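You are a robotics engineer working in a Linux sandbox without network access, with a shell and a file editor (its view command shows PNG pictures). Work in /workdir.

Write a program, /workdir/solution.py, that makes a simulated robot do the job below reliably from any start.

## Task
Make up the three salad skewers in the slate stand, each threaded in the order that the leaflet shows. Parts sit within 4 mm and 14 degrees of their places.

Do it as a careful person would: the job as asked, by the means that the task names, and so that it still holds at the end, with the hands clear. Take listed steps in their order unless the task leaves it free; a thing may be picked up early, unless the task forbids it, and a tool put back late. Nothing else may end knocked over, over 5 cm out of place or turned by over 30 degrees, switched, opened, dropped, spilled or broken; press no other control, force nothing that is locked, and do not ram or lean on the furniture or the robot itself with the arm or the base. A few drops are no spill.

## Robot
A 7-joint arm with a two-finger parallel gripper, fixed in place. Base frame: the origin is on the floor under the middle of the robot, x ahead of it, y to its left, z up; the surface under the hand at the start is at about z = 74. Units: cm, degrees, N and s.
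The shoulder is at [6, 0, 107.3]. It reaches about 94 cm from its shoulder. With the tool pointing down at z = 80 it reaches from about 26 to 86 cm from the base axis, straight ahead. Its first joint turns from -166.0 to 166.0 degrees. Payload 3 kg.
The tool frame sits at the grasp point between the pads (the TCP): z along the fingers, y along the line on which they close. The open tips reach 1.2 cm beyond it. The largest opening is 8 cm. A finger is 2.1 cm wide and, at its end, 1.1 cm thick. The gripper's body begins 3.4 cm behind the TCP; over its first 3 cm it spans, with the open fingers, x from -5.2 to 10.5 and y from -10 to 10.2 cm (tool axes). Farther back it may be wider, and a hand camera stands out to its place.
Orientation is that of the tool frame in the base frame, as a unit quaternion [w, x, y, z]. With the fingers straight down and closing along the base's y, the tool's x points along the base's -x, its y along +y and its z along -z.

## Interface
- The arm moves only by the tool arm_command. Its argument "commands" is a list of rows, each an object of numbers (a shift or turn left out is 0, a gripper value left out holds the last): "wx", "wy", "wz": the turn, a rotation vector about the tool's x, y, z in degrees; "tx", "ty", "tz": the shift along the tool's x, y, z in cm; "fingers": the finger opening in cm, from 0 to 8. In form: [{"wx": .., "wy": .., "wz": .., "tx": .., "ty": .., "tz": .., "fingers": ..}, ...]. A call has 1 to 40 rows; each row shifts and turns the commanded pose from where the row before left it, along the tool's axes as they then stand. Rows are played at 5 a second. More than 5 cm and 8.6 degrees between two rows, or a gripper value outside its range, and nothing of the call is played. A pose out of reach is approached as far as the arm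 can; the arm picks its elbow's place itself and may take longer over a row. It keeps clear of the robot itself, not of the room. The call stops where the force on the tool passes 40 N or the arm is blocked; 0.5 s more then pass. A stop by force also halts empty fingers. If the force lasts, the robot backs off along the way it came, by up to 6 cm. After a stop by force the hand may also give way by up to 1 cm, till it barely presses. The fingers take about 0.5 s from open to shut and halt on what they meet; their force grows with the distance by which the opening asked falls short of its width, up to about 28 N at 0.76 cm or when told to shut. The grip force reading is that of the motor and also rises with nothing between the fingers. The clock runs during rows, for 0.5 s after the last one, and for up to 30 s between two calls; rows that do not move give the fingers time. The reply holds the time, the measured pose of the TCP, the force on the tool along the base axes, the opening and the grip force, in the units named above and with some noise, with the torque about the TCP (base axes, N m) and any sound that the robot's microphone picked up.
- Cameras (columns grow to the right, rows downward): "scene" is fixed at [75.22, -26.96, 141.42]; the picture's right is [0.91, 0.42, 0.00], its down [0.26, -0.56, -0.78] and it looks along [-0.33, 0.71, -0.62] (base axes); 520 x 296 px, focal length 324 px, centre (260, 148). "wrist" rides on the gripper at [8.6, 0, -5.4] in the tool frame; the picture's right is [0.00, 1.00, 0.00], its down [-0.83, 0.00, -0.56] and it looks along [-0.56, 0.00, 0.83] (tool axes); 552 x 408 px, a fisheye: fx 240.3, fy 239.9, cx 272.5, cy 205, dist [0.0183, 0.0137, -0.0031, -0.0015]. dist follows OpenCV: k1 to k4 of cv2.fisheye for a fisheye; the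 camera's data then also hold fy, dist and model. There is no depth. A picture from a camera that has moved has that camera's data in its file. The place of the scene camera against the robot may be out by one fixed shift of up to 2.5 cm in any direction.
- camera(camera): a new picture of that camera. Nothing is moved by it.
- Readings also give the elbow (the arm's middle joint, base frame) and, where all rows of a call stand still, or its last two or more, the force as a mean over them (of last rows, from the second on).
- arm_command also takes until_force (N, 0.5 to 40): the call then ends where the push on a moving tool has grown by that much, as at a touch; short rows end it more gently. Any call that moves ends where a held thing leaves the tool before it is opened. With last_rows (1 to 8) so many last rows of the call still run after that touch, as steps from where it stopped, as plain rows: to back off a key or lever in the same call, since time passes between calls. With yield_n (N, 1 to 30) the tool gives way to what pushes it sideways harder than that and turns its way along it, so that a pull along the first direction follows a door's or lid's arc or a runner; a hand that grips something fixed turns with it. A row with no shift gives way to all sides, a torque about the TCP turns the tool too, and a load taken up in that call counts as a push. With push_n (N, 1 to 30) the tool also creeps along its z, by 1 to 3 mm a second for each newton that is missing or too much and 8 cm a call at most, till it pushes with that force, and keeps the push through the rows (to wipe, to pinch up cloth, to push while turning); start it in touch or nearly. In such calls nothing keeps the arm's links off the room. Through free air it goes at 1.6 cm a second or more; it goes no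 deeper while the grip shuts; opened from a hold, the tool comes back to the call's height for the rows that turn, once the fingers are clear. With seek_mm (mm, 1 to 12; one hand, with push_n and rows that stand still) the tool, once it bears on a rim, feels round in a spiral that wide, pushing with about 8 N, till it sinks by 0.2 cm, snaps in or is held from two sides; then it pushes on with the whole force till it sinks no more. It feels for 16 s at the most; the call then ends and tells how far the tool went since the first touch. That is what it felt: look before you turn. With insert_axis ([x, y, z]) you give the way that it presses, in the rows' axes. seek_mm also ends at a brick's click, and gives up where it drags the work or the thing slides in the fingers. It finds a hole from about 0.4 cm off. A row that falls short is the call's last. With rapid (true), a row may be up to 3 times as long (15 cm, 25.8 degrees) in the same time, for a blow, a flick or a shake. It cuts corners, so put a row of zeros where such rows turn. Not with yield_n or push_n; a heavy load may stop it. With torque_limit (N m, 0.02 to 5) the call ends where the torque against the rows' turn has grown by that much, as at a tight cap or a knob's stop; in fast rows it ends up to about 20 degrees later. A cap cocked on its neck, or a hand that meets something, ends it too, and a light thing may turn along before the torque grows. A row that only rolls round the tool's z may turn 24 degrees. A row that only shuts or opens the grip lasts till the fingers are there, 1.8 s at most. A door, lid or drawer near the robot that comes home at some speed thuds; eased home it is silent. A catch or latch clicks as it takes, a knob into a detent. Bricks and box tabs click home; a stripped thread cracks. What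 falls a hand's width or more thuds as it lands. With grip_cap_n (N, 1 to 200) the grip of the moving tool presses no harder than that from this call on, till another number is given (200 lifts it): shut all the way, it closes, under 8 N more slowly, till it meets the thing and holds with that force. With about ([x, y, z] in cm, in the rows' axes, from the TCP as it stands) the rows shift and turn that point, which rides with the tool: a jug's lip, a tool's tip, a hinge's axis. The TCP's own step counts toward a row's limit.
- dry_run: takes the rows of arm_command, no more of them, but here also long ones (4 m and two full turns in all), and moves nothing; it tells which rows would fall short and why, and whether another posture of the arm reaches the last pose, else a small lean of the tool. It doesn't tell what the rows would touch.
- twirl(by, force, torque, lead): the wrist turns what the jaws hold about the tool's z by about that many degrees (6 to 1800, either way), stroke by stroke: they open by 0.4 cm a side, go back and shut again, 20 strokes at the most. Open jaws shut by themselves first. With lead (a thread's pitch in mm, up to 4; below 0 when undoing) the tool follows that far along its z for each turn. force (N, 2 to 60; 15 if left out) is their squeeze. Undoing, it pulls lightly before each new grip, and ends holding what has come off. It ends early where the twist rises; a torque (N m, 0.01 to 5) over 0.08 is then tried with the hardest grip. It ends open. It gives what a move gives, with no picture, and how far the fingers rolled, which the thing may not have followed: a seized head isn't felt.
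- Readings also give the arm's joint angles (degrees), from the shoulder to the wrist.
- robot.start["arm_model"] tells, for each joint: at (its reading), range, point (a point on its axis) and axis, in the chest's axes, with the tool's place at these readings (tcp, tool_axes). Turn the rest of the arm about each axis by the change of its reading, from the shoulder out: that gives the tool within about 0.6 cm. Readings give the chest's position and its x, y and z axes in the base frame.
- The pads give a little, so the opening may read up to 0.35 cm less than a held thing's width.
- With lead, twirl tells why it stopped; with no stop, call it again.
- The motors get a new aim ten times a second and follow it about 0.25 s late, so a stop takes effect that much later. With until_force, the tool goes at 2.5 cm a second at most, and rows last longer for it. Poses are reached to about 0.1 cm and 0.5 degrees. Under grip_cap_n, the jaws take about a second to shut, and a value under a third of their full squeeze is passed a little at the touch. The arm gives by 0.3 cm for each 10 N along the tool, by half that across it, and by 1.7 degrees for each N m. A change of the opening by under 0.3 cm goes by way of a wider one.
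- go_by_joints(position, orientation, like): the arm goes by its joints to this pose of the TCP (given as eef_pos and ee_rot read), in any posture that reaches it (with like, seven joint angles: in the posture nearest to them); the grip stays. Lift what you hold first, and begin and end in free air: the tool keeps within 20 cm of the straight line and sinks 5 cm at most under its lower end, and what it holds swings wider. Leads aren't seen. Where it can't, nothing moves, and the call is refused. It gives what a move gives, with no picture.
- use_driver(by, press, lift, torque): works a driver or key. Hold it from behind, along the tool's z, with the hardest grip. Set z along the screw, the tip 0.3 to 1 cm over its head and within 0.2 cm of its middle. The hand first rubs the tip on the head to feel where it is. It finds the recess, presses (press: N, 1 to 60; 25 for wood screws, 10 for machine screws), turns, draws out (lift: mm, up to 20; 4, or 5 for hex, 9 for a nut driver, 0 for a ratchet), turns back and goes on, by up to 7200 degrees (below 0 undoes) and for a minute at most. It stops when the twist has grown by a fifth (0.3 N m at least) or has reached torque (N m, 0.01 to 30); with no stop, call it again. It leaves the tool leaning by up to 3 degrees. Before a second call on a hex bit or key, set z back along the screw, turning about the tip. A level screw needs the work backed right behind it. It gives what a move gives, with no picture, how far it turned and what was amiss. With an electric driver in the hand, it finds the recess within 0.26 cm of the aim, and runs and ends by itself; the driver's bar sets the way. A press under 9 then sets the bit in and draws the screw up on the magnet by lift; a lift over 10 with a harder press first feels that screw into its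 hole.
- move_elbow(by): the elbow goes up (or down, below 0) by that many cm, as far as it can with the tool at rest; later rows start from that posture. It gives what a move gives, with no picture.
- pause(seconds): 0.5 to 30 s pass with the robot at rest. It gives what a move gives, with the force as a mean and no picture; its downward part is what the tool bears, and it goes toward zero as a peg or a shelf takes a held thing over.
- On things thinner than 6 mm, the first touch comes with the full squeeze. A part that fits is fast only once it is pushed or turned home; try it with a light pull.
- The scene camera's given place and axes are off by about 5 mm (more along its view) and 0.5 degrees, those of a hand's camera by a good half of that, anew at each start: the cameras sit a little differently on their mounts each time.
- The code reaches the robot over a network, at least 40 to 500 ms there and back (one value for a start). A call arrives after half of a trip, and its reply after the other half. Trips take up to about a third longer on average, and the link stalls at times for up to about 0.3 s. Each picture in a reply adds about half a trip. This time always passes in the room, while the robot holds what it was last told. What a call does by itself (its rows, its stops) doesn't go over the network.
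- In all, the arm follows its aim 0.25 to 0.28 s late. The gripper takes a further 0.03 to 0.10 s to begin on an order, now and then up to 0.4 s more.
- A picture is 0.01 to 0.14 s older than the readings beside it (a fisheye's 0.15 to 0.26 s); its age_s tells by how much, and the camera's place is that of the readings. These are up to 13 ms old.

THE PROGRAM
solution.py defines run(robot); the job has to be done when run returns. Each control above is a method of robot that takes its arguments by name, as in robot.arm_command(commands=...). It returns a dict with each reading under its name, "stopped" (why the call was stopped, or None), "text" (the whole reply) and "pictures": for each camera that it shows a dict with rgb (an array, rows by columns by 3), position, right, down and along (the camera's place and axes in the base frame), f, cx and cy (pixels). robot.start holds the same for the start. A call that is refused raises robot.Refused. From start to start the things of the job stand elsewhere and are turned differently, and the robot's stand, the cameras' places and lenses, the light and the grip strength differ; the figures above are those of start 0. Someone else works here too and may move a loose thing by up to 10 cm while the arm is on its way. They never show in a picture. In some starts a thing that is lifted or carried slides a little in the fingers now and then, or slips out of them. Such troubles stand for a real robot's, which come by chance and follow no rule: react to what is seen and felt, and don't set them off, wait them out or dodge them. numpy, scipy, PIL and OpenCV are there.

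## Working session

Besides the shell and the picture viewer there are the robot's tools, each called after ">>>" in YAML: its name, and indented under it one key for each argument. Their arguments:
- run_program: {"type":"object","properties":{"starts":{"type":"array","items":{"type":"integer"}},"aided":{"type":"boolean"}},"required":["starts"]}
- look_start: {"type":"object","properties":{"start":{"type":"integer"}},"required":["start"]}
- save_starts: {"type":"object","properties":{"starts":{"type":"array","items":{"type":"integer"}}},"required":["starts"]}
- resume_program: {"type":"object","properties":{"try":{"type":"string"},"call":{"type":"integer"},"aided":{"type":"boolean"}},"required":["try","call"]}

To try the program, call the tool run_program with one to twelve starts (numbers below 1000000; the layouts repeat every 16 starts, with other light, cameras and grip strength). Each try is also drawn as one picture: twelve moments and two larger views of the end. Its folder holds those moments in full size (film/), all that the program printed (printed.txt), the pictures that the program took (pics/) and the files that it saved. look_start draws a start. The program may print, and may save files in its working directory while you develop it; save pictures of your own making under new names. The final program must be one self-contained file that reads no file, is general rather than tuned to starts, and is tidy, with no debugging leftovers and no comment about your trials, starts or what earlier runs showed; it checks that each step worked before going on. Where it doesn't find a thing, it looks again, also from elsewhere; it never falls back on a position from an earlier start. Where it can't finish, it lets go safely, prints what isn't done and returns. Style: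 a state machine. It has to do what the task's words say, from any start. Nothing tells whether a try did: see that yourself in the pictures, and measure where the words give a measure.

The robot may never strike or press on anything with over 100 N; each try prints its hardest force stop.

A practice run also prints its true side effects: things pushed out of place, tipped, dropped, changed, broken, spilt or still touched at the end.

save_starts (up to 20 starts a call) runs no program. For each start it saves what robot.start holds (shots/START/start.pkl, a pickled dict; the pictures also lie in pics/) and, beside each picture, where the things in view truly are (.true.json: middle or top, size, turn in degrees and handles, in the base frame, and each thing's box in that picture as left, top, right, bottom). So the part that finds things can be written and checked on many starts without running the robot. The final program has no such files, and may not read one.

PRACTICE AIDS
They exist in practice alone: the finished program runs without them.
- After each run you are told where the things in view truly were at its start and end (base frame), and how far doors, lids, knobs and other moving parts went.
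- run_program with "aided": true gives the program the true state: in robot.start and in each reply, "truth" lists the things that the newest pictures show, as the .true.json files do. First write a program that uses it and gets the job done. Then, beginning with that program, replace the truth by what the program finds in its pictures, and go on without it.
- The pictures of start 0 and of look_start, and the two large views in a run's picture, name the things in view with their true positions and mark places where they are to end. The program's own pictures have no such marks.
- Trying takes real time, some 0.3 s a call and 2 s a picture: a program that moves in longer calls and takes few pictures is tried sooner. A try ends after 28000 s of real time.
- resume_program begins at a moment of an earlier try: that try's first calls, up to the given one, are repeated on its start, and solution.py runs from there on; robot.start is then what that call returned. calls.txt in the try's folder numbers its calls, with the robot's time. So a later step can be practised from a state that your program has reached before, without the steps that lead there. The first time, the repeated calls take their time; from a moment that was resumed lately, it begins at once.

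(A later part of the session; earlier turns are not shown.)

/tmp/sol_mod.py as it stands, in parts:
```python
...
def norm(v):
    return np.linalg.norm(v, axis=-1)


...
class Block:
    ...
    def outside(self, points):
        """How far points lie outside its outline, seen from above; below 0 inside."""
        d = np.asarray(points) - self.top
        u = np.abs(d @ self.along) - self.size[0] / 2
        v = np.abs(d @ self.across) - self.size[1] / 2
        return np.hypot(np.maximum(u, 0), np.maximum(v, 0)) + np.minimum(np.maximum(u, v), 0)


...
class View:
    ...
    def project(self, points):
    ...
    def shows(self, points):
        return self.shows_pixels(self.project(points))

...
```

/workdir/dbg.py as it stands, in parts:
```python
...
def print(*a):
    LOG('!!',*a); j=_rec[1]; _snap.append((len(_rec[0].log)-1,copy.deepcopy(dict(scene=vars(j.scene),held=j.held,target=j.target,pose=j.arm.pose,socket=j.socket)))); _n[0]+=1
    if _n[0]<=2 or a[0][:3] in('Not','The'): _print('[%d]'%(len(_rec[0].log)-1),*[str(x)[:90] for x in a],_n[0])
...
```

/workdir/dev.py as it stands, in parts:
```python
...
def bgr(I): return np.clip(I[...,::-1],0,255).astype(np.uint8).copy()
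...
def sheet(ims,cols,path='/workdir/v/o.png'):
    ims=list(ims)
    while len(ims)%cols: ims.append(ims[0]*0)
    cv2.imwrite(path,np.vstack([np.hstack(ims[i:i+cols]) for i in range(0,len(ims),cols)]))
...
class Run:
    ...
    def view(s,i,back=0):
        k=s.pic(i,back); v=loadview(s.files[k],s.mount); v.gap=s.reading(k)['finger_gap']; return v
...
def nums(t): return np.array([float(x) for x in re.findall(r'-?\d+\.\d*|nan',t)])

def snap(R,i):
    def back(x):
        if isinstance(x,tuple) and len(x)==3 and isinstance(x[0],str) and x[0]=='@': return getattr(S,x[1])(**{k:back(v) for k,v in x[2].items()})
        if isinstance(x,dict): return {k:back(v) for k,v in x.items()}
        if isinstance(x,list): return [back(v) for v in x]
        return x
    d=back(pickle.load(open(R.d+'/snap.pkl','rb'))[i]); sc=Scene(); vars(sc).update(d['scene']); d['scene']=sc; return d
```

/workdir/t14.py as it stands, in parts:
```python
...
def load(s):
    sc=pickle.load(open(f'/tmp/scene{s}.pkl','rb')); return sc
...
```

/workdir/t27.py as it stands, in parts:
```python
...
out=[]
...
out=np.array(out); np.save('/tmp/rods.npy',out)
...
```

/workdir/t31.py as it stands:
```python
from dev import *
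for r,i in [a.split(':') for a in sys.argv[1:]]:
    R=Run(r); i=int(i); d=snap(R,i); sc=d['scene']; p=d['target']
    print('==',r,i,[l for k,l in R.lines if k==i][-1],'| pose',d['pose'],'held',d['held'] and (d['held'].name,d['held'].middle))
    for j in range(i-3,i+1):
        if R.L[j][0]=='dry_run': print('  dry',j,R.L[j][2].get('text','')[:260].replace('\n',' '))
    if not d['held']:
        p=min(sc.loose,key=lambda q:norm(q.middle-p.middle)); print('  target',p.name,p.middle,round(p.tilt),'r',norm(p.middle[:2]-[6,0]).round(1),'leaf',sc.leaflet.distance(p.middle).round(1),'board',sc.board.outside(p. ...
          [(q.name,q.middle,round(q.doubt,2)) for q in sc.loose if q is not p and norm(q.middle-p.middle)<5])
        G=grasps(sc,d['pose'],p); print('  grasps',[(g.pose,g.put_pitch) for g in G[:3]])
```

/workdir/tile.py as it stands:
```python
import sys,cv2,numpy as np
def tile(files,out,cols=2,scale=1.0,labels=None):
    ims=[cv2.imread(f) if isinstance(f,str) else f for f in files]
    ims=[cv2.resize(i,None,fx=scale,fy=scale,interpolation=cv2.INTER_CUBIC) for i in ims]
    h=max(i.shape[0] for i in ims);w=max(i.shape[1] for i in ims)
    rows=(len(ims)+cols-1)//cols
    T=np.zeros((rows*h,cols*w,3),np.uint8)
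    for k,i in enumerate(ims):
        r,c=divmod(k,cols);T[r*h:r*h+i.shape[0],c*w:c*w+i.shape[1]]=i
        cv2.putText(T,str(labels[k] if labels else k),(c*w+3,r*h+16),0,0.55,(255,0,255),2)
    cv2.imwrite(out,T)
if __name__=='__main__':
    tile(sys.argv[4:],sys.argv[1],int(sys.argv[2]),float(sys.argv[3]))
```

>>> run_program:
  starts: [48,49,50,53,54,56,57,60,61,62]
  aided: true

```text
start 48: the program ran to its end; ended at 1096 s after 714 calls; force stops 0; side effects: none; picture: runs/024_start48/film.png
truly, at the start (base frame, cm): steel skewer middle [12.4, 61.1, 82.5], turned 69.0 degrees; steel skewer middle [14.0, 65.3, 82.5], turned 69.0 degrees; cucumber chunk middle [55.6, 50.1, 75.9], turned -80.0 degrees; cheese cube middle [79.0, 36.8, 75.0], turned 164.0 degrees; cherry tomato middle [54.7, 39.3, 76.3], turned -171.0 degrees; carrot chunk middle [50.8, 14.7, 74.6], turned -68.0 degrees; black olive middle [49.4, 41.1, 76.2], turned -125.0 degrees; carrot chunk middle [63.3, 12.8, 74.6], turned -3.0 degrees; cherry tomato middle [45.6, 34.4, 76.3], turned -79.0 degrees; cucumber chunk middle [72.0, 48.1, 74.7], turned 110.0 degrees; black olive middle [42.9, 24.3, 75.0], turned 155.0 degrees; cheese cube middle [41.9, 54.2, 75.0], turned 12.0 degrees; cheese cube middle [55.9, 18.4, 76.2], turned -35.0 degrees; black olive middle [55.9, 27.8, 76.2], turned 175.0 degrees; carrot chunk middle [39.3, 28.4, 75.2], turned -42.0 degrees; cucumber chunk middle [63.3, 46.9, 75.9], turned -99.0 degrees
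truly, at the end (base frame, cm): steel skewer middle [26.1, 58.7, 82.5], turned 135.0 degrees; cucumber chunk middle [31.8, 53.0, 83.3], turned 10.0 degrees; cheese cube middle [31.8, 53.0, 87.1], turned -135.0 degrees; cherry tomato middle [26.1, 58.6, 83.5], turned -81.0 degrees; black olive middle [31.8, 52.9, 85.0], turned -79.0 degrees; carrot chunk middle [31.8, 53.0, 79.6], turned 88.0 degrees; cherry tomato middle [37.6, 47.3, 86.9], turned 12.0 degrees; cucumber chunk middle [37.6, 47.4, 85.1], turned -56.0 degrees; black olive middle [26.1, 58.7, 87.0], turned -10.0 degrees; cheese cube middle [37.6, 47.4, 80.0], turned 45.0 degrees; cheese cube middle [26.1, 58.6, 81.4], turned 44.0 degrees; carrot chunk middle [26.1, 58.7, 85.3], turned 158.0 degrees; cucumber chunk middle [26.1, 58.7, 79.7], turned -10.0 degrees; slate stand middle [31.8, 53.0, 75.7], turned -45.0 degrees; white garnish board middle [58.3, 32.9, 74.6], turned -45.0 degrees; skewer leaflet middle [59.0, 77.3, 87.3], turned -39.0 degrees
[392] set_down: a move was stopped: injected slip 1
[514] take_piece: a move was stopped: injected slip 2
[714] The three skewers are made up. 3

start 49: the program ran to its end; ended at 1262 s after 820 calls; force stops 0; side effects: none; picture: runs/024_start49/film.png
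truly, at the start (base frame, cm): steel skewer middle [1.0, 75.4, 82.5], turned 64.0 degrees; steel skewer middle [2.9, 79.5, 82.5], turned 64.0 degrees; steel skewer middle [4.9, 83.5, 82.5], turned 64.0 degrees; cucumber chunk middle [33.2, 63.7, 74.7], turned 146.0 degrees; cheese cube middle [28.7, 38.7, 75.0], turned 171.0 degrees; cherry tomato middle [50.3, 40.0, 76.3], turned 110.0 degrees; carrot chunk middle [33.5, 75.4, 74.6], turned -33.0 degrees; black olive middle [41.1, 27.6, 75.0], turned -70.0 degrees; carrot chunk middle [43.5, 40.9, 75.8], turned 8.0 degrees; cherry tomato middle [40.0, 56.3, 76.3], turned -42.0 degrees; cucumber chunk middle [35.6, 42.0, 75.9], turned 125.0 degrees; black olive middle [61.1, 38.6, 76.2], turned 155.0 degrees; cheese cube middle [64.0, 51.3, 75.0], turned 92.0 degrees; cheese cube middle [57.5, 48.7, 76.2], turned -30.0 degrees; black olive middle [49.0, 58.1, 76.2], turned 115.0 degrees; carrot chunk middle [61.9, 46.7, 75.8], turned 177.0 degrees
truly, at the end (base frame, cm): steel skewer middle [15.5, 69.3, 82.5], turned -45.0 degrees; cucumber chunk middle [15.5, 69.2, 79.7], turned 115.0 degrees; cheese cube middle [26.9, 58.0, 80.0], turned 135.0 degrees; cherry tomato middle [15.5, 69.2, 83.5], turned 22.0 degrees; carrot chunk middle [21.2, 63.6, 79.6], turned 131.0 degrees; black olive middle [15.5, 69.3, 87.0], turned -69.0 degrees; cucumber chunk middle [21.2, 63.6, 83.3], turned 34.0 degrees; black olive middle [21.2, 63.7, 85.0], turned 88.0 degrees; cheese cube middle [15.6, 69.3, 81.4], turned 135.0 degrees; cheese cube middle [21.2, 63.7, 87.1], turned -45.0 degrees; carrot chunk middle [15.5, 69.2, 85.3], turned 87.0 degrees; cucumber chunk middle [26.9, 58.1, 85.1], turned 11.0 degrees; cherry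 tomato middle [26.8, 58.0, 86.9], turned -178.0 degrees; slate stand middle [21.2, 63.6, 75.7], turned -45.0 degrees; white garnish board middle [47.7, 43.5, 74.6], turned -45.0 degrees; skewer leaflet middle [48.2, 87.6, 87.3], turned -57.0 degrees
[281] thread: a move was stopped: injected slip 1
[355] thread: a move was stopped: injected slip 2
[820] The three skewers are made up. 4

start 50: the program ran to its end; ended at 1403 s after 710 calls; force stops 0; side effects: none; picture: runs/024_start50/film.png
truly, at the start (base frame, cm): steel skewer middle [9.5, 71.8, 82.5], turned 11.0 degrees; steel skewer middle [13.9, 72.6, 82.5], turned 11.0 degrees; steel skewer middle [18.3, 73.5, 82.5], turned 11.0 degrees; cucumber chunk middle [54.9, 16.1, 75.9], turned 70.0 degrees; cheese cube middle [45.5, 53.5, 75.0], turned -128.0 degrees; cherry tomato middle [75.1, 35.8, 75.1], turned -163.0 degrees; carrot chunk middle [23.3, 67.8, 74.6], turned -1.0 degrees; black olive middle [14.7, 48.5, 75.0], turned 75.0 degrees; carrot chunk middle [50.9, 44.4, 75.8], turned -163.0 degrees; cherry tomato middle [37.3, 55.6, 75.1], turned 167.0 degrees; cucumber chunk middle [35.3, 33.2, 75.9], turned -160.0 degrees; black olive middle [60.2, 44.8, 76.2], turned -57.0 degrees; cheese cube middle [65.1, 33.1, 76.2], turned -140.0 degrees; cheese cube middle [43.2, 49.3, 75.0], turned 173.0 degrees; black olive middle [25.7, 32.5, 75.0], turned 118.0 degrees; carrot chunk middle [38.2, 23.4, 75.3], turned 126.0 degrees
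truly, at the end (base frame, cm): steel skewer middle [19.1, 58.7, 82.5], turned -45.0 degrees; cucumber chunk middle [24.7, 53.0, 83.3], turned 159.0 degrees; cheese cube middle [19.0, 58.7, 81.4], turned -134.0 degrees; carrot chunk middle [24.7, 53.1, 79.6], turned -62.0 degrees; black olive middle [19.0, 58.7, 87.0], turned 75.0 degrees; carrot chunk middle [19.1, 58.6, 85.3], turned -71.0 degrees; cherry tomato middle [19.0, 58.7, 83.5], turned -163.0 degrees; cucumber chunk middle [30.4, 47.4, 85.1], turned 156.0 degrees; cheese cube middle [30.4, 47.3, 80.0], turned 136.0 degrees; cheese cube middle [24.7, 53.0, 87.1], turned 45.0 degrees; black olive middle [24.7, 53.0, 85.0], turned 133.0 degrees; cucumber chunk middle [19.0, 58.7, 79.7], turned -6.0 degrees; cherry tomato middle [30.4, 47.4, 86.9], turned -89.0 degrees; slate stand middle [24.7, 53.0, 75.7], turned -45.0 degrees; white garnish board middle [51.3, 32.9, 74.6], turned -45.0 degrees; skewer leaflet middle [50.6, 78.4, 87.3], turned -55.0 degrees
[510] take_piece: no free way for the arm 1
[518] take_piece: no free way for the arm 2
[710] The three skewers are made up. 5

start 53: the program ran to its end; ended at 985 s after 657 calls; force stops 0; side effects: none; picture: runs/024_start53/film.png
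truly, at the start (base frame, cm): steel skewer middle [1.5, 71.5, 82.5], turned 31.0 degrees; steel skewer middle [5.3, 73.8, 82.5], turned 31.0 degrees; steel skewer middle [9.2, 76.0, 82.5], turned 31.0 degrees; cucumber chunk middle [70.6, 34.5, 74.7], turned 124.0 degrees; cheese cube middle [52.2, 20.2, 76.2], turned 103.0 degrees; cherry tomato middle [68.1, 40.4, 75.1], turned -107.0 degrees; carrot chunk middle [57.3, 27.7, 75.8], turned -88.0 degrees; black olive middle [35.5, 37.9, 76.2], turned -29.0 degrees; carrot chunk middle [45.1, 30.3, 75.8], turned 141.0 degrees; cherry tomato middle [46.1, 54.9, 76.3], turned 13.0 degrees; cucumber chunk middle [64.6, 49.5, 74.7], turned 40.0 degrees; black olive middle [42.8, 16.8, 74.9], turned 132.0 degrees; cheese cube middle [39.0, 20.6, 75.0], turned 53.0 degrees; cheese cube middle [54.4, 47.3, 76.2], turned -129.0 degrees; black olive middle [34.2, 48.1, 75.0], turned 179.0 degrees; carrot chunk middle [63.1, 57.0, 74.6], turned 165.0 degrees
truly, at the end (base frame, cm): cucumber chunk middle [21.2, 56.5, 83.3], turned -145.0 degrees; cheese cube middle [15.6, 62.2, 81.4], turned 135.0 degrees; carrot chunk middle [21.3, 61.4, 78.0], turned -71.0 degrees; carrot chunk middle [21.1, 56.5, 79.6], turned -144.0 degrees; cherry tomato middle [46.1, 54.9, 76.3], turned 13.0 degrees; cucumber chunk middle [15.5, 62.2, 79.7], turned 129.0 degrees; black olive middle [42.8, 16.8, 74.9], turned 132.0 degrees; cheese cube middle [39.0, 20.6, 75.0], turned 53.0 degrees; cheese cube middle [26.9, 51.0, 80.0], turned -45.0 degrees; carrot chunk middle [26.9, 51.0, 83.7], turned 140.0 degrees; cucumber chunk middle [33.7, 55.9, 74.7], turned -87.0 degrees; cherry tomato middle [15.5, 62.1, 83.5], turned -103.0 degrees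; white garnish board middle [47.7, 36.4, 74.6], turned -45.0 degrees; jam pot middle [76.4, 8.5, 75.3], turned -45.0 degrees
[189] thread: a move was stopped: injected slip 1
[238] thread: a move was stopped: injected slip 2
[657] Not done: the left socket lacks carrot, olive. 14
[657] Not done: the middle socket lacks olive, cheese. 15
[657] Not done: the right socket lacks cucumber, tomato. 16

start 54: the program ran to its end; ended at 1195 s after 692 calls; force stops 0; side effects: none; picture: runs/024_start54/film.png
truly, at the start (base frame, cm): steel skewer middle [2.8, 71.7, 82.5], turned 73.0 degrees; steel skewer middle [4.2, 76.0, 82.5], turned 73.0 degrees; steel skewer middle [5.5, 80.2, 82.5], turned 73.0 degrees; cucumber chunk middle [39.1, 46.1, 75.9], turned 20.0 degrees; cheese cube middle [11.1, 41.1, 75.0], turned -65.0 degrees; cherry tomato middle [28.2, 24.3, 75.1], turned 116.0 degrees; carrot chunk middle [37.7, 30.3, 75.8], turned 167.0 degrees; black olive middle [40.7, 25.1, 76.2], turned 70.0 degrees; carrot chunk middle [16.2, 44.2, 74.6], turned -158.0 degrees; cherry tomato middle [27.9, 68.9, 75.1], turned 25.0 degrees; cucumber chunk middle [57.9, 41.9, 74.7], turned 135.0 degrees; black olive middle [34.6, 57.8, 75.0], turned 109.0 degrees; cheese cube middle [34.7, 36.7, 76.2], turned 116.0 degrees; cheese cube middle [36.7, 53.0, 76.2], turned -67.0 degrees; black olive middle [39.9, 35.5, 76.2], turned -26.0 degrees; carrot chunk middle [28.0, 41.6, 75.8], turned -52.0 degrees
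truly, at the end (base frame, cm): steel skewer middle [8.5, 62.2, 82.5], turned 135.0 degrees; cucumber chunk middle [8.5, 62.2, 79.7], turned -69.0 degrees; cheese cube middle [14.1, 56.6, 87.1], turned -45.0 degrees; cherry tomato middle [19.8, 51.0, 86.9], turned 115.0 degrees; carrot chunk middle [8.6, 62.2, 85.3], turned 26.0 degrees; black olive middle [19.9, 51.0, 82.0], turned -79.0 degrees; carrot chunk middle [14.1, 56.5, 79.6], turned -172.0 degrees; cherry tomato middle [14.2, 56.5, 81.4], turned 24.0 degrees; cucumber chunk middle [14.2, 56.6, 83.3], turned 135.0 degrees; black olive middle [14.1, 56.5, 85.0], turned -67.0 degrees; cheese cube middle [8.6, 62.2, 81.4], turned 46.0 degrees; cheese cube middle [19.8, 50.9, 80.0], turned -135.0 degrees; black olive middle [8.6, 62.2, 87.0], turned -114.0 degrees; cucumber chunk middle [19.9, 51.0, 85.1], turned -14.0 degrees; cherry tomato middle [8.6, 62.3, 83.5], turned 113.0 degrees; slate stand middle [14.1, 56.6, 75.7], turned -45.0 degrees
[390] thread: a move was stopped: injected slip 1
[463] thread: a move was stopped: injected slip 2
[692] The three skewers are made up. 3

start 56: the program ran to its end; ended at 1200 s after 723 calls; force stops 0; side effects: none; picture: runs/024_start56/film.png
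truly, at the start (base frame, cm): steel skewer middle [10.2, 59.0, 82.5], turned 38.0 degrees; steel skewer middle [13.7, 61.8, 82.5], turned 38.0 degrees; steel skewer middle [17.2, 64.5, 82.5], turned 38.0 degrees; cucumber chunk middle [44.2, 53.0, 74.7], turned 98.0 degrees; cheese cube middle [53.2, 11.6, 76.2], turned 128.0 degrees; cherry tomato middle [38.0, 38.7, 75.3], turned -18.0 degrees; carrot chunk middle [52.4, 31.7, 75.8], turned 149.0 degrees; black olive middle [36.8, 50.6, 75.0], turned 107.0 degrees; carrot chunk middle [57.0, 20.1, 75.8], turned 154.0 degrees; cherry tomato middle [54.7, 47.2, 76.3], turned -40.0 degrees; cucumber chunk middle [78.6, 33.8, 74.7], turned -68.0 degrees; black olive middle [65.4, 12.2, 74.9], turned 43.0 degrees; cheese cube middle [35.2, 25.0, 75.0], turned 140.0 degrees; cheese cube middle [46.1, 14.3, 75.0], turned 99.0 degrees; black olive middle [67.1, 27.6, 76.2], turned 93.0 degrees; carrot chunk middle [55.4, 39.4, 75.8], turned 128.0 degrees
truly, at the end (base frame, cm): cucumber chunk middle [28.2, 49.5, 83.3], turned 54.0 degrees; cheese cube middle [33.8, 43.7, 80.0], turned 41.0 degrees; cherry tomato middle [28.4, 49.5, 81.4], turned -23.0 degrees; carrot chunk middle [33.7, 43.6, 83.7], turned -67.0 degrees; black olive middle [33.7, 43.6, 82.0], turned 106.0 degrees; cherry tomato middle [22.7, 55.2, 83.5], turned -130.0 degrees; cucumber chunk middle [22.6, 55.2, 79.7], turned 143.0 degrees; black olive middle [65.4, 12.2, 74.9], turned 43.0 degrees; cheese cube middle [35.2, 25.0, 75.0], turned 140.0 degrees; cheese cube middle [22.6, 55.1, 81.4], turned -45.0 degrees; black olive middle [67.3, 27.7, 76.2], turned 92.0 degrees; carrot chunk middle [28.3, 49.5, 79.6], turned 14.0 degrees; cucumber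 chunk middle [74.7, 28.4, 75.6], turned -138.0 degrees; cherry tomato middle [63.8, 32.5, 76.3], turned -8.0 degrees; white garnish board middle [54.4, 30.1, 74.6], turned -44.0 degrees; jam pot middle [83.4, 1.4, 75.3], turned -45.0 degrees
[430] thread: a move was stopped: injected slip 1
[464] thread: a move was stopped: injected slip 2
[723] Not done: the left socket lacks carrot, olive. 14
[723] Not done: the middle socket lacks olive, cheese. 15
[723] Not done: the right socket lacks cucumber, tomato. 16

start 57: the program ran to its end; ended at 1127 s after 761 calls; force stops 0; side effects: none; picture: runs/024_start57/film.png
truly, at the start (base frame, cm): steel skewer middle [20.1, 72.0, 82.5], turned 40.0 degrees; steel skewer middle [23.5, 74.9, 82.5], turned 40.0 degrees; steel skewer middle [26.9, 77.8, 82.5], turned 40.0 degrees; cucumber chunk middle [51.0, 20.2, 75.9], turned 33.0 degrees; cheese cube middle [45.2, 50.8, 75.0], turned -145.0 degrees; cherry tomato middle [42.3, 60.1, 75.1], turned -59.0 degrees; carrot chunk middle [63.4, 27.9, 75.8], turned 105.0 degrees; black olive middle [54.9, 15.8, 76.2], turned 127.0 degrees; carrot chunk middle [69.8, 51.0, 74.6], turned 118.0 degrees; cherry tomato middle [57.8, 32.2, 76.3], turned 54.0 degrees; cucumber chunk middle [61.2, 17.7, 75.9], turned 87.0 degrees; black olive middle [54.9, 48.9, 76.2], turned 6.0 degrees; cheese cube middle [44.8, 22.3, 75.0], turned -112.0 degrees; cheese cube middle [80.7, 30.2, 75.0], turned 112.0 degrees; black olive middle [60.7, 46.0, 76.2], turned 171.0 degrees; carrot chunk middle [30.4, 42.1, 74.6], turned -9.0 degrees
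truly, at the end (base frame, cm): steel skewer middle [26.2, 58.7, 82.5], turned -44.0 degrees; steel skewer middle [31.8, 53.0, 82.5], turned -45.0 degrees; steel skewer middle [37.5, 47.4, 82.5], turned -45.0 degrees; cucumber chunk middle [37.1, 50.9, 78.1], turned -13.0 degrees; cheese cube middle [37.5, 47.4, 80.0], turned 45.0 degrees; cherry tomato middle [26.2, 58.7, 83.5], turned -23.0 degrees; carrot chunk middle [37.5, 47.3, 83.7], turned -155.0 degrees; black olive middle [54.9, 15.8, 76.2], turned 127.0 degrees; carrot chunk middle [31.7, 53.1, 79.6], turned -48.0 degrees; cherry tomato middle [57.8, 32.2, 76.3], turned 54.0 degrees; cucumber chunk middle [26.2, 58.6, 79.7], turned -19.0 degrees; black olive middle [31.9, 53.1, 85.0], turned -83.0 degrees; cheese cube middle [44.8, 22.3, 75.0], turned -112.0 degrees; cheese cube middle [26.2, 58.7, 81.4], turned 135.0 degrees; black olive middle [37.5, 47.4, 82.0], turned 81.0 degrees; carrot chunk middle [26.1, 58.7, 85.3], turned -30.0 degrees
[446] thread: a move was stopped: injected slip 1
[585] thread: a move was stopped: injected slip 2
[761] Not done: the left socket lacks olive. 13
[761] Not done: the middle socket lacks cheese. 14
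[761] Not done: the right socket lacks cucumber, tomato. 15

start 60: the program ran to its end; ended at 1500 s after 903 calls; force stops 0; side effects: none; picture: runs/024_start60/film.png
truly, at the start (base frame, cm): steel skewer middle [18.6, 69.8, 82.5], turned 53.0 degrees; steel skewer middle [21.3, 73.4, 82.5], turned 53.0 degrees; steel skewer middle [24.0, 77.0, 82.5], turned 53.0 degrees; cucumber chunk middle [50.2, 44.1, 75.9], turned 37.0 degrees; cheese cube middle [68.1, 40.7, 75.0], turned 72.0 degrees; cherry tomato middle [32.0, 27.2, 75.1], turned 124.0 degrees; carrot chunk middle [43.8, 60.0, 74.6], turned -34.0 degrees; black olive middle [45.2, 15.5, 75.0], turned -67.0 degrees; carrot chunk middle [63.9, 19.4, 75.8], turned 151.0 degrees; cherry tomato middle [56.4, 19.9, 76.3], turned 9.0 degrees; cucumber chunk middle [72.8, 26.6, 75.9], turned -75.0 degrees; black olive middle [45.6, 53.4, 75.0], turned 75.0 degrees; cheese cube middle [27.3, 41.2, 75.0], turned -105.0 degrees; cheese cube middle [64.7, 38.4, 76.2], turned 150.0 degrees; black olive middle [73.0, 34.6, 75.0], turned 158.0 degrees; carrot chunk middle [44.9, 38.7, 75.8], turned 51.0 degrees
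truly, at the end (base frame, cm): steel skewer middle [22.6, 55.2, 82.5], turned 135.0 degrees; steel skewer middle [28.3, 49.5, 82.5], turned 135.0 degrees; steel skewer middle [33.9, 43.8, 82.5], turned 135.0 degrees; cucumber chunk middle [28.4, 49.6, 83.3], turned 108.0 degrees; cheese cube middle [22.6, 55.2, 81.4], turned 45.0 degrees; cherry tomato middle [28.4, 49.4, 81.4], turned -68.0 degrees; carrot chunk middle [28.4, 49.5, 79.6], turned -68.0 degrees; black olive middle [22.6, 55.2, 87.0], turned -67.0 degrees; carrot chunk middle [22.6, 55.2, 85.3], turned 75.0 degrees; cherry tomato middle [56.3, 19.8, 76.3], turned 10.0 degrees; cucumber chunk middle [33.9, 43.8, 85.1], turned 164.0 degrees; black olive middle [34.0, 43.9, 82.0], turned -1.0 degrees; cheese cube middle [27.3, 41.2, 75.0], turned -105.0 degrees; cheese cube middle [33.9, 43.9, 80.0], turned 135.0 degrees; black olive middle [28.3, 49.5, 85.0], turned 157.0 degrees; cucumber chunk middle [22.7, 55.1, 79.7], turned -78.0 degrees
[205] take_piece: a move was stopped: injected slip 1
[269] take_piece: no free way for the arm 2
[903] Not done: the left skewer could not be confirmed complete and upright. 15
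[903] Not done: the middle socket lacks cheese. 16
[903] Not done: the right socket lacks tomato. 17

start 61: the program ran to its end; ended at 1906 s after 1028 calls; force stops 0; side effects: none; picture: runs/024_start61/film.png
truly, at the start (base frame, cm): steel skewer middle [16.5, 70.0, 82.5], turned 58.0 degrees; steel skewer middle [18.9, 73.8, 82.5], turned 58.0 degrees; steel skewer middle [21.3, 77.6, 82.5], turned 58.0 degrees; cucumber chunk middle [30.3, 36.2, 74.7], turned -151.0 degrees; cheese cube middle [43.2, 44.1, 76.2], turned -135.0 degrees; cherry tomato middle [53.9, 29.7, 76.3], turned 132.0 degrees; carrot chunk middle [26.0, 65.7, 74.6], turned 71.0 degrees; black olive middle [42.9, 55.8, 75.0], turned -59.0 degrees; carrot chunk middle [67.4, 47.9, 74.6], turned 104.0 degrees; cherry tomato middle [53.5, 21.8, 76.3], turned -160.0 degrees; cucumber chunk middle [73.2, 37.3, 74.7], turned -26.0 degrees; black olive middle [51.6, 9.2, 75.0], turned 11.0 degrees; cheese cube middle [63.5, 32.8, 76.2], turned 151.0 degrees; cheese cube middle [70.0, 43.3, 75.0], turned 111.0 degrees; black olive middle [48.0, 24.3, 76.2], turned 35.0 degrees; carrot chunk middle [41.7, 49.4, 74.6], turned 111.0 degrees
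truly, at the end (base frame, cm): steel skewer middle [19.1, 58.7, 82.5], turned 135.0 degrees; steel skewer middle [24.7, 53.0, 82.5], turned -45.0 degrees; steel skewer middle [30.4, 47.4, 82.5], turned 135.0 degrees; cucumber chunk middle [30.3, 47.4, 85.1], turned 133.0 degrees; cheese cube middle [30.3, 47.4, 80.0], turned 135.0 degrees; cherry tomato middle [19.1, 58.6, 83.5], turned -139.0 degrees; carrot chunk middle [30.3, 47.4, 83.7], turned -140.0 degrees; black olive middle [30.5, 47.4, 82.0], turned -179.0 degrees; carrot chunk middle [19.1, 58.6, 85.3], turned -166.0 degrees; cherry tomato middle [53.5, 21.8, 76.3], turned -160.0 degrees; cucumber chunk middle [19.1, 58.6, 79.7], turned 33.0 degrees; black olive middle [19.1, 58.6, 87.0], turned -34.0 degrees; cheese cube middle [22.4, 71.1, 75.0], turned 172.0 degrees; cheese cube middle [19.1, 58.7, 81.4], turned 135.0 degrees; black olive middle [24.7, 53.0, 85.0], turned 125.0 degrees; carrot chunk middle [24.7, 53.0, 79.6], turned 98.0 degrees
[271] thread: a move was stopped: injected slip 1
[313] take_piece: no free way for the arm 2
[1028] Not done: the left skewer could not be confirmed complete and upright. 16
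[1028] Not done: the middle socket lacks cheese. 17
[1028] Not done: the right socket lacks tomato. 18

start 62: the program ran to its end; ended at 1275 s after 800 calls; force stops 0; side effects: none; picture: runs/024_start62/film.png
truly, at the start (base frame, cm): steel skewer middle [48.3, 56.7, 82.5], turned 13.0 degrees; steel skewer middle [52.7, 57.7, 82.5], turned 13.0 degrees; steel skewer middle [57.1, 58.7, 82.5], turned 13.0 degrees; cucumber chunk middle [64.7, 12.9, 75.9], turned 95.0 degrees; cheese cube middle [62.0, -6.6, 76.2], turned 19.0 degrees; cherry tomato middle [41.8, 3.8, 75.1], turned -37.0 degrees; carrot chunk middle [70.8, 26.3, 74.6], turned 25.0 degrees; black olive middle [57.0, -12.8, 76.2], turned 2.0 degrees; carrot chunk middle [48.8, 9.8, 75.8], turned -2.0 degrees; cherry tomato middle [68.7, -18.0, 75.3], turned -130.0 degrees; cucumber chunk middle [79.3, -5.2, 74.7], turned 13.0 degrees; black olive middle [78.6, 5.3, 75.0], turned -25.0 degrees; cheese cube middle [69.9, 19.3, 75.0], turned 8.0 degrees; cheese cube middle [67.3, -3.0, 76.2], turned -89.0 degrees; black olive middle [44.3, 18.2, 75.0], turned -3.0 degrees; carrot chunk middle [49.2, 18.7, 75.2], turned 6.0 degrees
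truly, at the end (base frame, cm): cucumber chunk middle [54.2, 34.6, 83.3], turned 150.0 degrees; cheese cube middle [62.0, -6.6, 76.2], turned 19.0 degrees; cherry tomato middle [41.8, 3.8, 75.1], turned -37.0 degrees; carrot chunk middle [54.3, 34.6, 79.6], turned -65.0 degrees; black olive middle [57.0, -12.8, 76.2], turned 2.0 degrees; carrot chunk middle [55.1, 26.7, 83.7], turned -47.0 degrees; black olive middle [55.0, 26.6, 82.0], turned -19.0 degrees; cheese cube middle [55.0, 26.7, 80.0], turned -88.0 degrees; cheese cube middle [54.2, 42.6, 81.4], turned -166.0 degrees; black olive middle [54.1, 34.6, 85.0], turned -96.0 degrees; carrot chunk middle [54.2, 42.7, 85.3], turned -23.0 degrees; cucumber chunk middle [42.4, -13.5, 74.7], turned -168.0 degrees; cherry tomato middle [54.2, 42.6, 83.5], turned -138.0 degrees; white garnish board middle [59.5, 2.0, 74.6], turned -90.0 degrees; jam pot middle [60.0, -38.0, 75.3], turned -90.0 degrees
[378] thread: a move was stopped: injected slip 1
[444] take_piece: a move was stopped: injected slip 2
[800] Not done: the left socket lacks olive. 16
[800] Not done: the middle socket lacks cheese. 17
[800] Not done: the right socket lacks cucumber, tomato. 18
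```

```bash
cd /workdir && cat > t49.py <<'E'
from dev import *
import itertools
for d in sorted(glob.glob('runs/'+sys.argv[1]+'_*')):
    R=Run(d); print('==',d[5:]); out=[]
    for i,l in R.lines:
        if l.startswith('INJECT'):
            name=l.split()[1]; p=nums(l)
            before=[np.array(t['centre']) for j in range(0,i-2,1) for t in R.L[j][2].get('truth') or [] if name in t['name']]
            new=[t for j in range(i,min(i+40,len(R.L))) for t in R.L[j][2].get('truth') or [] if name in t['name'] and min(norm(np.array(before)-t['centre']))>0.4 and t['centre'][2]<79.3]
            c=np.array(new[-1]['centre']) if new else None
            out.append(f"{i} DROP {name} from {p} -> {c} "+(f"tilt {new[-1]['tilt']} stand {R.stand.outside(c):.1f} uv {(c-R.stand.top)@R.stand.along:.1f} {(c-R.stand.top)@R.stand.across:.1f} board {R.board.outside(c):.1f}" if new else ''))
        elif l.startswith(('!!','gone')) and 'injected' not in l and 'Not done' not in l: out.append(f'{i} '+l[:60])
    for k,g in itertools.groupby(out,key=lambda s:s.split(' ',1)[1]):
        g=list(g); print('  ',g[0],'x%d'%len(g) if len(g)>1 else '')
E
python t49.py 024; cat /tmp/t38a.txt
```

```text
== 024_start48
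   392 DROP carrot from [47.94 25.68 79.75] -> [46.2 26.1 76.4] tilt 90 stand 17.4 uv 29.1 -8.8 board -1.5 
   514 DROP olive from [49.52 41.02 79.63] -> None  
   714 !! The three skewers are made up. 
== 024_start49
   281 DROP cheese from [16.12 69.97 93.6 ] -> [21.3 74.8 75. ] tilt 90 stand 4.1 uv -7.9 8.0 board 25.8 
   355 DROP tomato from [50.08 39.81 85.08] -> None  
   685 !! take_piece: the fingers met something beside the cheese 
   820 !! The three skewers are made up. 
== 024_start50
   510 !! take_piece: no free way for the arm x2
   560 DROP cheese from [42.75 49.4  77.66] -> None  
   605 DROP cheese from [42.75 49.36 94.59] -> [43.4 49.8 75. ] tilt 0 stand 7.7 uv 15.6 10.9 board 2.6 
   710 !! The three skewers are made up. 
== 024_start53
   189 DROP carrot from [43.02 57.96 94.15] -> [44.2 57.9 74.6] tilt 0 stand 13.7 uv 15.4 17.3 board 2.6 
   238 DROP carrot from [21.38 58.27 94.38] -> [21.3 61.4 78. ] tilt 180 stand -0.3 uv -3.3 3.6 board 21.4 
   506 !! choose: no carrot is in sight x11
== 024_start54
   390 DROP carrot from [37.89 30.54 94.41] -> None  
   463 DROP olive from [14.28 56.84 92.87] -> [33.7 68.1 75. ] tilt 75 stand 18.0 uv 5.8 21.9 board 11.5 
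   692 !! The three skewers are made up. 
== 024_start56
   430 DROP carrot from [34.21 44.14 93.05] -> [33.5 46.3 78. ] tilt 180 stand -2.5 uv 5.9 1.4 board 11.5 
   444 gone carrot [52.74 28.39 75.77] 
   464 DROP carrot from [33.71 43.83 92.76] -> [33.5 46.3 78. ] tilt 180 stand -2.5 uv 5.9 1.4 board 11.5 
   571 !! choose: no carrot is in sight x11
== 024_start57
   446 DROP carrot from [37.64 47.39 92.66] -> [42.4 58.4 74.6] tilt 0 stand 7.4 uv 3.6 11.3 board 14.6 
   585 DROP cucumber from [37.58 49.24 94.43] -> [37.1 50.9 78.1] tilt 180 stand -1.7 uv 5.1 2.2 board 13.0 
   615 !! choose: no cucumber is in sight x10
== 024_start60
   205 DROP carrot from [43.73 60.04 78.13] -> None  
   269 !! take_piece: no free way for the arm 
   430 DROP tomato from [56.34 19.72 78.98] -> None  
   681 !! take_piece: no free way for the arm x11
== 024_start61
   271 DROP cheese from [20.55 59.97 94.28] -> [22.4 71.1 75. ] tilt 90 stand 7.5 uv -14.6 11.1 board 32.7 
   313 !! take_piece: no free way for the arm x2
   512 DROP cucumber from [47.87 36.63 78.87] -> None  
   736 !! take_piece: no free way for the arm x11
== 024_start62
   378 DROP cucumber from [56.58 35.37 94.44] -> [76.9 46.5 74.7] tilt 0 stand 18.0 uv -11.6 21.9 board 29.7 
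   444 DROP cucumber from [61.93  2.16 79.73] -> None  
   475 !! choose: no cucumber is in sight x13
Counter({'right direct': 91, 'move right direct': 59}) 668.3963484764099
```

```bash
cd /workdir && cat > t50.py <<'E'
# first-seen true places of every thing, against the other runs of the same layout
from dev import *
import collections
by=collections.defaultdict(list)
for d in sorted(glob.glob('runs/0*_start*')):
    if not os.path.exists(d+'/log.pkl') or not os.path.exists(d+'/dbg.txt'): continue
    L=pickle.load(open(d+'/log.pkl','rb')); s=int(d.split('start')[1]); seen=[]
    for i,(n,k,rep) in enumerate(L[:150]):
        for t in rep.get('truth') or []:
            c=np.array(t['centre'])
            if c[2]<77 and not any(a==t['name'] and norm(c-b)<.6 for a,b,_ in seen): seen.append((t['name'],c,i))
    by[s%16].append((d[5:],seen))
for k in sorted(by):
    for d,seen in by[k]:
        others=[x for e,o in by[k] if e.split('start')[1]!=d.split('start')[1] for x in o]
        odd=[(a,b,i) for a,b,i in seen if any(w in a for w in('chunk','cube','tomato','olive','holder','slate','garnish')) and others and not any(a==x and norm(b-y)<.6 for x,y,_ in others)]
        if odd: print(k,d,len(by[k]),odd)
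print(sum(map(len,by.values())))
E
python t50.py | cut -c1-260; python t31.py 024_start60:681 024_start60:269 024_start61:736 024_start61:313 024_start50:510 | cut -c1-400
```

```text
1 024_start49 4 [('white skewer holder', array([ 2.9, 79.5, 75.7]), 25), ('slate stand', array([21.2, 63.6, 75.7]), 63)]
3 014_start3 3 [('cucumber chunk', array([55.1, 56.5, 75.9]), 5)]
4 015_start20 3 [('cucumber chunk', array([52.4, 36.1, 75.9]), 10)]
5 024_start53 3 [('cherry tomato', array([42.6, 60.2, 75.1]), 25), ('white skewer holder', array([ 5.3, 73.8, 75.7]), 25), ('slate stand', array([21.2, 56.6, 75.7]), 64)]
7 015_start23 3 [('cucumber chunk', array([69.6,  5.5, 74.7]), 10), ('cherry tomato', array([31.4, -5.6, 75.1]), 10), ('slate stand', array([45. , 35. , 75.7]), 10), ('white skewer holder', array([49.2, 60.5, 75.7]), 21)]
8 015_start24 3 [('cucumber chunk', array([74.7, 28.4, 75.6]), 46)]
12 015_start28 2 [('cucumber chunk', array([64.1, 45.1, 74.7]), 4), ('cherry tomato', array([69.2, 18.5, 75.1]), 109), ('white garnish board', array([54.8, 29.3, 74.6]), 135), ('slate stand', array([28.3, 49.5, 75.7]), 147)]
13 024_start61 3 [('cucumber chunk', array([67.6, 25.7, 75.3]), 4), ('cherry tomato', array([52.9, 45.5, 76.3]), 114), ('white skewer holder', array([18.9, 73.8, 75.7]), 114), ('white garnish board', array([51.3, 32.9, 74.6]), 149)]
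47
== 024_start60 681 !! take_piece: no free way for the arm | pose [ 31.14  36.95  91.24 135.08   0.3 ] held None
  dry 679 every row is in reach
  target cheese [27.24 41.09 75.  ] 0 r 46.3 leaf 32.1 board 12.6 stand 2.6 []
  grasps []
== 024_start60 269 !! take_piece: no free way for the arm | pose [ 31.16  37.38  91.17 134.97   0.  ] held None
  dry 267 every row is in reach
  target cheese [27.22 41.08 75.  ] 0 r 46.2 leaf 32.0 board 12.7 stand 2.7 []
  grasps []
== 024_start61 736 !! take_piece: no free way for the arm | pose [23.88 72.25 81.84 44.82 -9.95] held None
  dry 734 every row is in reach
  target cheese [22.49 71.15 75.05] 90 r 73.0 leaf 10.3 board 32.5 stand 7.6 [('olive', array([21.  , 69.24, 75.  ]), np.float64(0.38)), ('olive', array([23.83, 73.84, 75.  ]), np.float64(0.54))]
  grasps []
== 024_start61 313 !! take_piece: no free way for the arm | pose [22.95 69.09 81.76 90.12 19.79] held None
  dry 311 every row is in reach
  target cheese [22.48 71.16 75.03] 88 r 73.0 leaf 10.8 board 32.7 stand 7.6 [('olive', array([21.  , 69.24, 75.  ]), np.float64(0.32)), ('olive', array([23.83, 73.84, 75.  ]), np.float64(0.54))]
  grasps []
== 024_start50 510 !! take_piece: no free way for the arm | pose [ 43.72  48.73  80.54 -30.14   5.  ] held None
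  dry 508 every row is in reach
  target cheese [43.11 49.22 75.  ] 0 r 61.6 leaf 13.0 board 2.4 stand 7.2 [('olive', array([47.11, 51.14, 75.  ]), np.float64(0.53)), ('olive', array([45.35, 49.01, 75.  ]), np.float64(0.36)), ('olive', array([41.48, 45.1 , 75.  ]), np.float64(0.31)), ('olive', array([43.24, 46.87, 75.  ]), np.float64(0.36))]
  grasps []
```

```bash
cd /workdir && cat > t51.py <<'E'
from dev import *
S.LOG=lambda *a:None
ims=[]
for r,i in (('024_start50',510),('024_start61',313),('019_start33',507)):
    R=Run(r); d=snap(R,i); sc=d['scene']
    for b in ((1,0) if r[:3]=='024' else (2,1)):
        v=R.view(i,b); I=bgr(v.rgb)
        for p in sc.loose:
            if v.shows(p.middle):
                u=v.project(p.middle).astype(int); cv2.circle(I,tuple(u),4,(0,255,255) if p.name=='olive' else (255,0,0),1); cv2.putText(I,'%.2f'%p.doubt,tuple(u+5),0,.4,(0,255,255),1)
        ims.append(I)
    print([(p.name,p.middle[:2],round(p.doubt,2),p.tries) for p in sc.loose if p.name=='olive'],[len(s) for s in sc.stacks])
sheet(ims,3)
E
python t51.py | sed 's/np.float64//g; s/array//g'
```

```text
[('olive', ([47.11, 51.14]), (0.53), 0), ('olive', ([45.35, 49.01]), (0.36), 1), ('olive', ([55.57, 55.42]), (0.34), 1), ('olive', ([41.48, 45.1 ]), (0.31), 1), ('olive', ([32.54, 29.32]), (0.39), 1), ('olive', ([43.24, 46.87]), (0.36), 1), ('olive', ([52.21, 57.  ]), (0.4), 1)] [5, 4, 4]
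[('olive', ([43.08, 55.61]), (0.01), 0), ('olive', ([48.18, 24.32]), (0.02), 0), ('olive', ([51.71,  9.11]), (0.03), 0), ('olive', ([21.  , 69.24]), (0.32), 0), ('olive', ([23.83, 73.84]), (0.54), 0)] [1, 1, 1]
[('olive', ([49.2, 65.4]), (0.26), 1), ('olive', ([33.42, 29.89]), (0.3), 1), ('olive', ([27.6 , 41.39]), (0.28), 1), ('olive', ([35.01, 34.31]), (0.38), 1)] [5, 4, 4]
```

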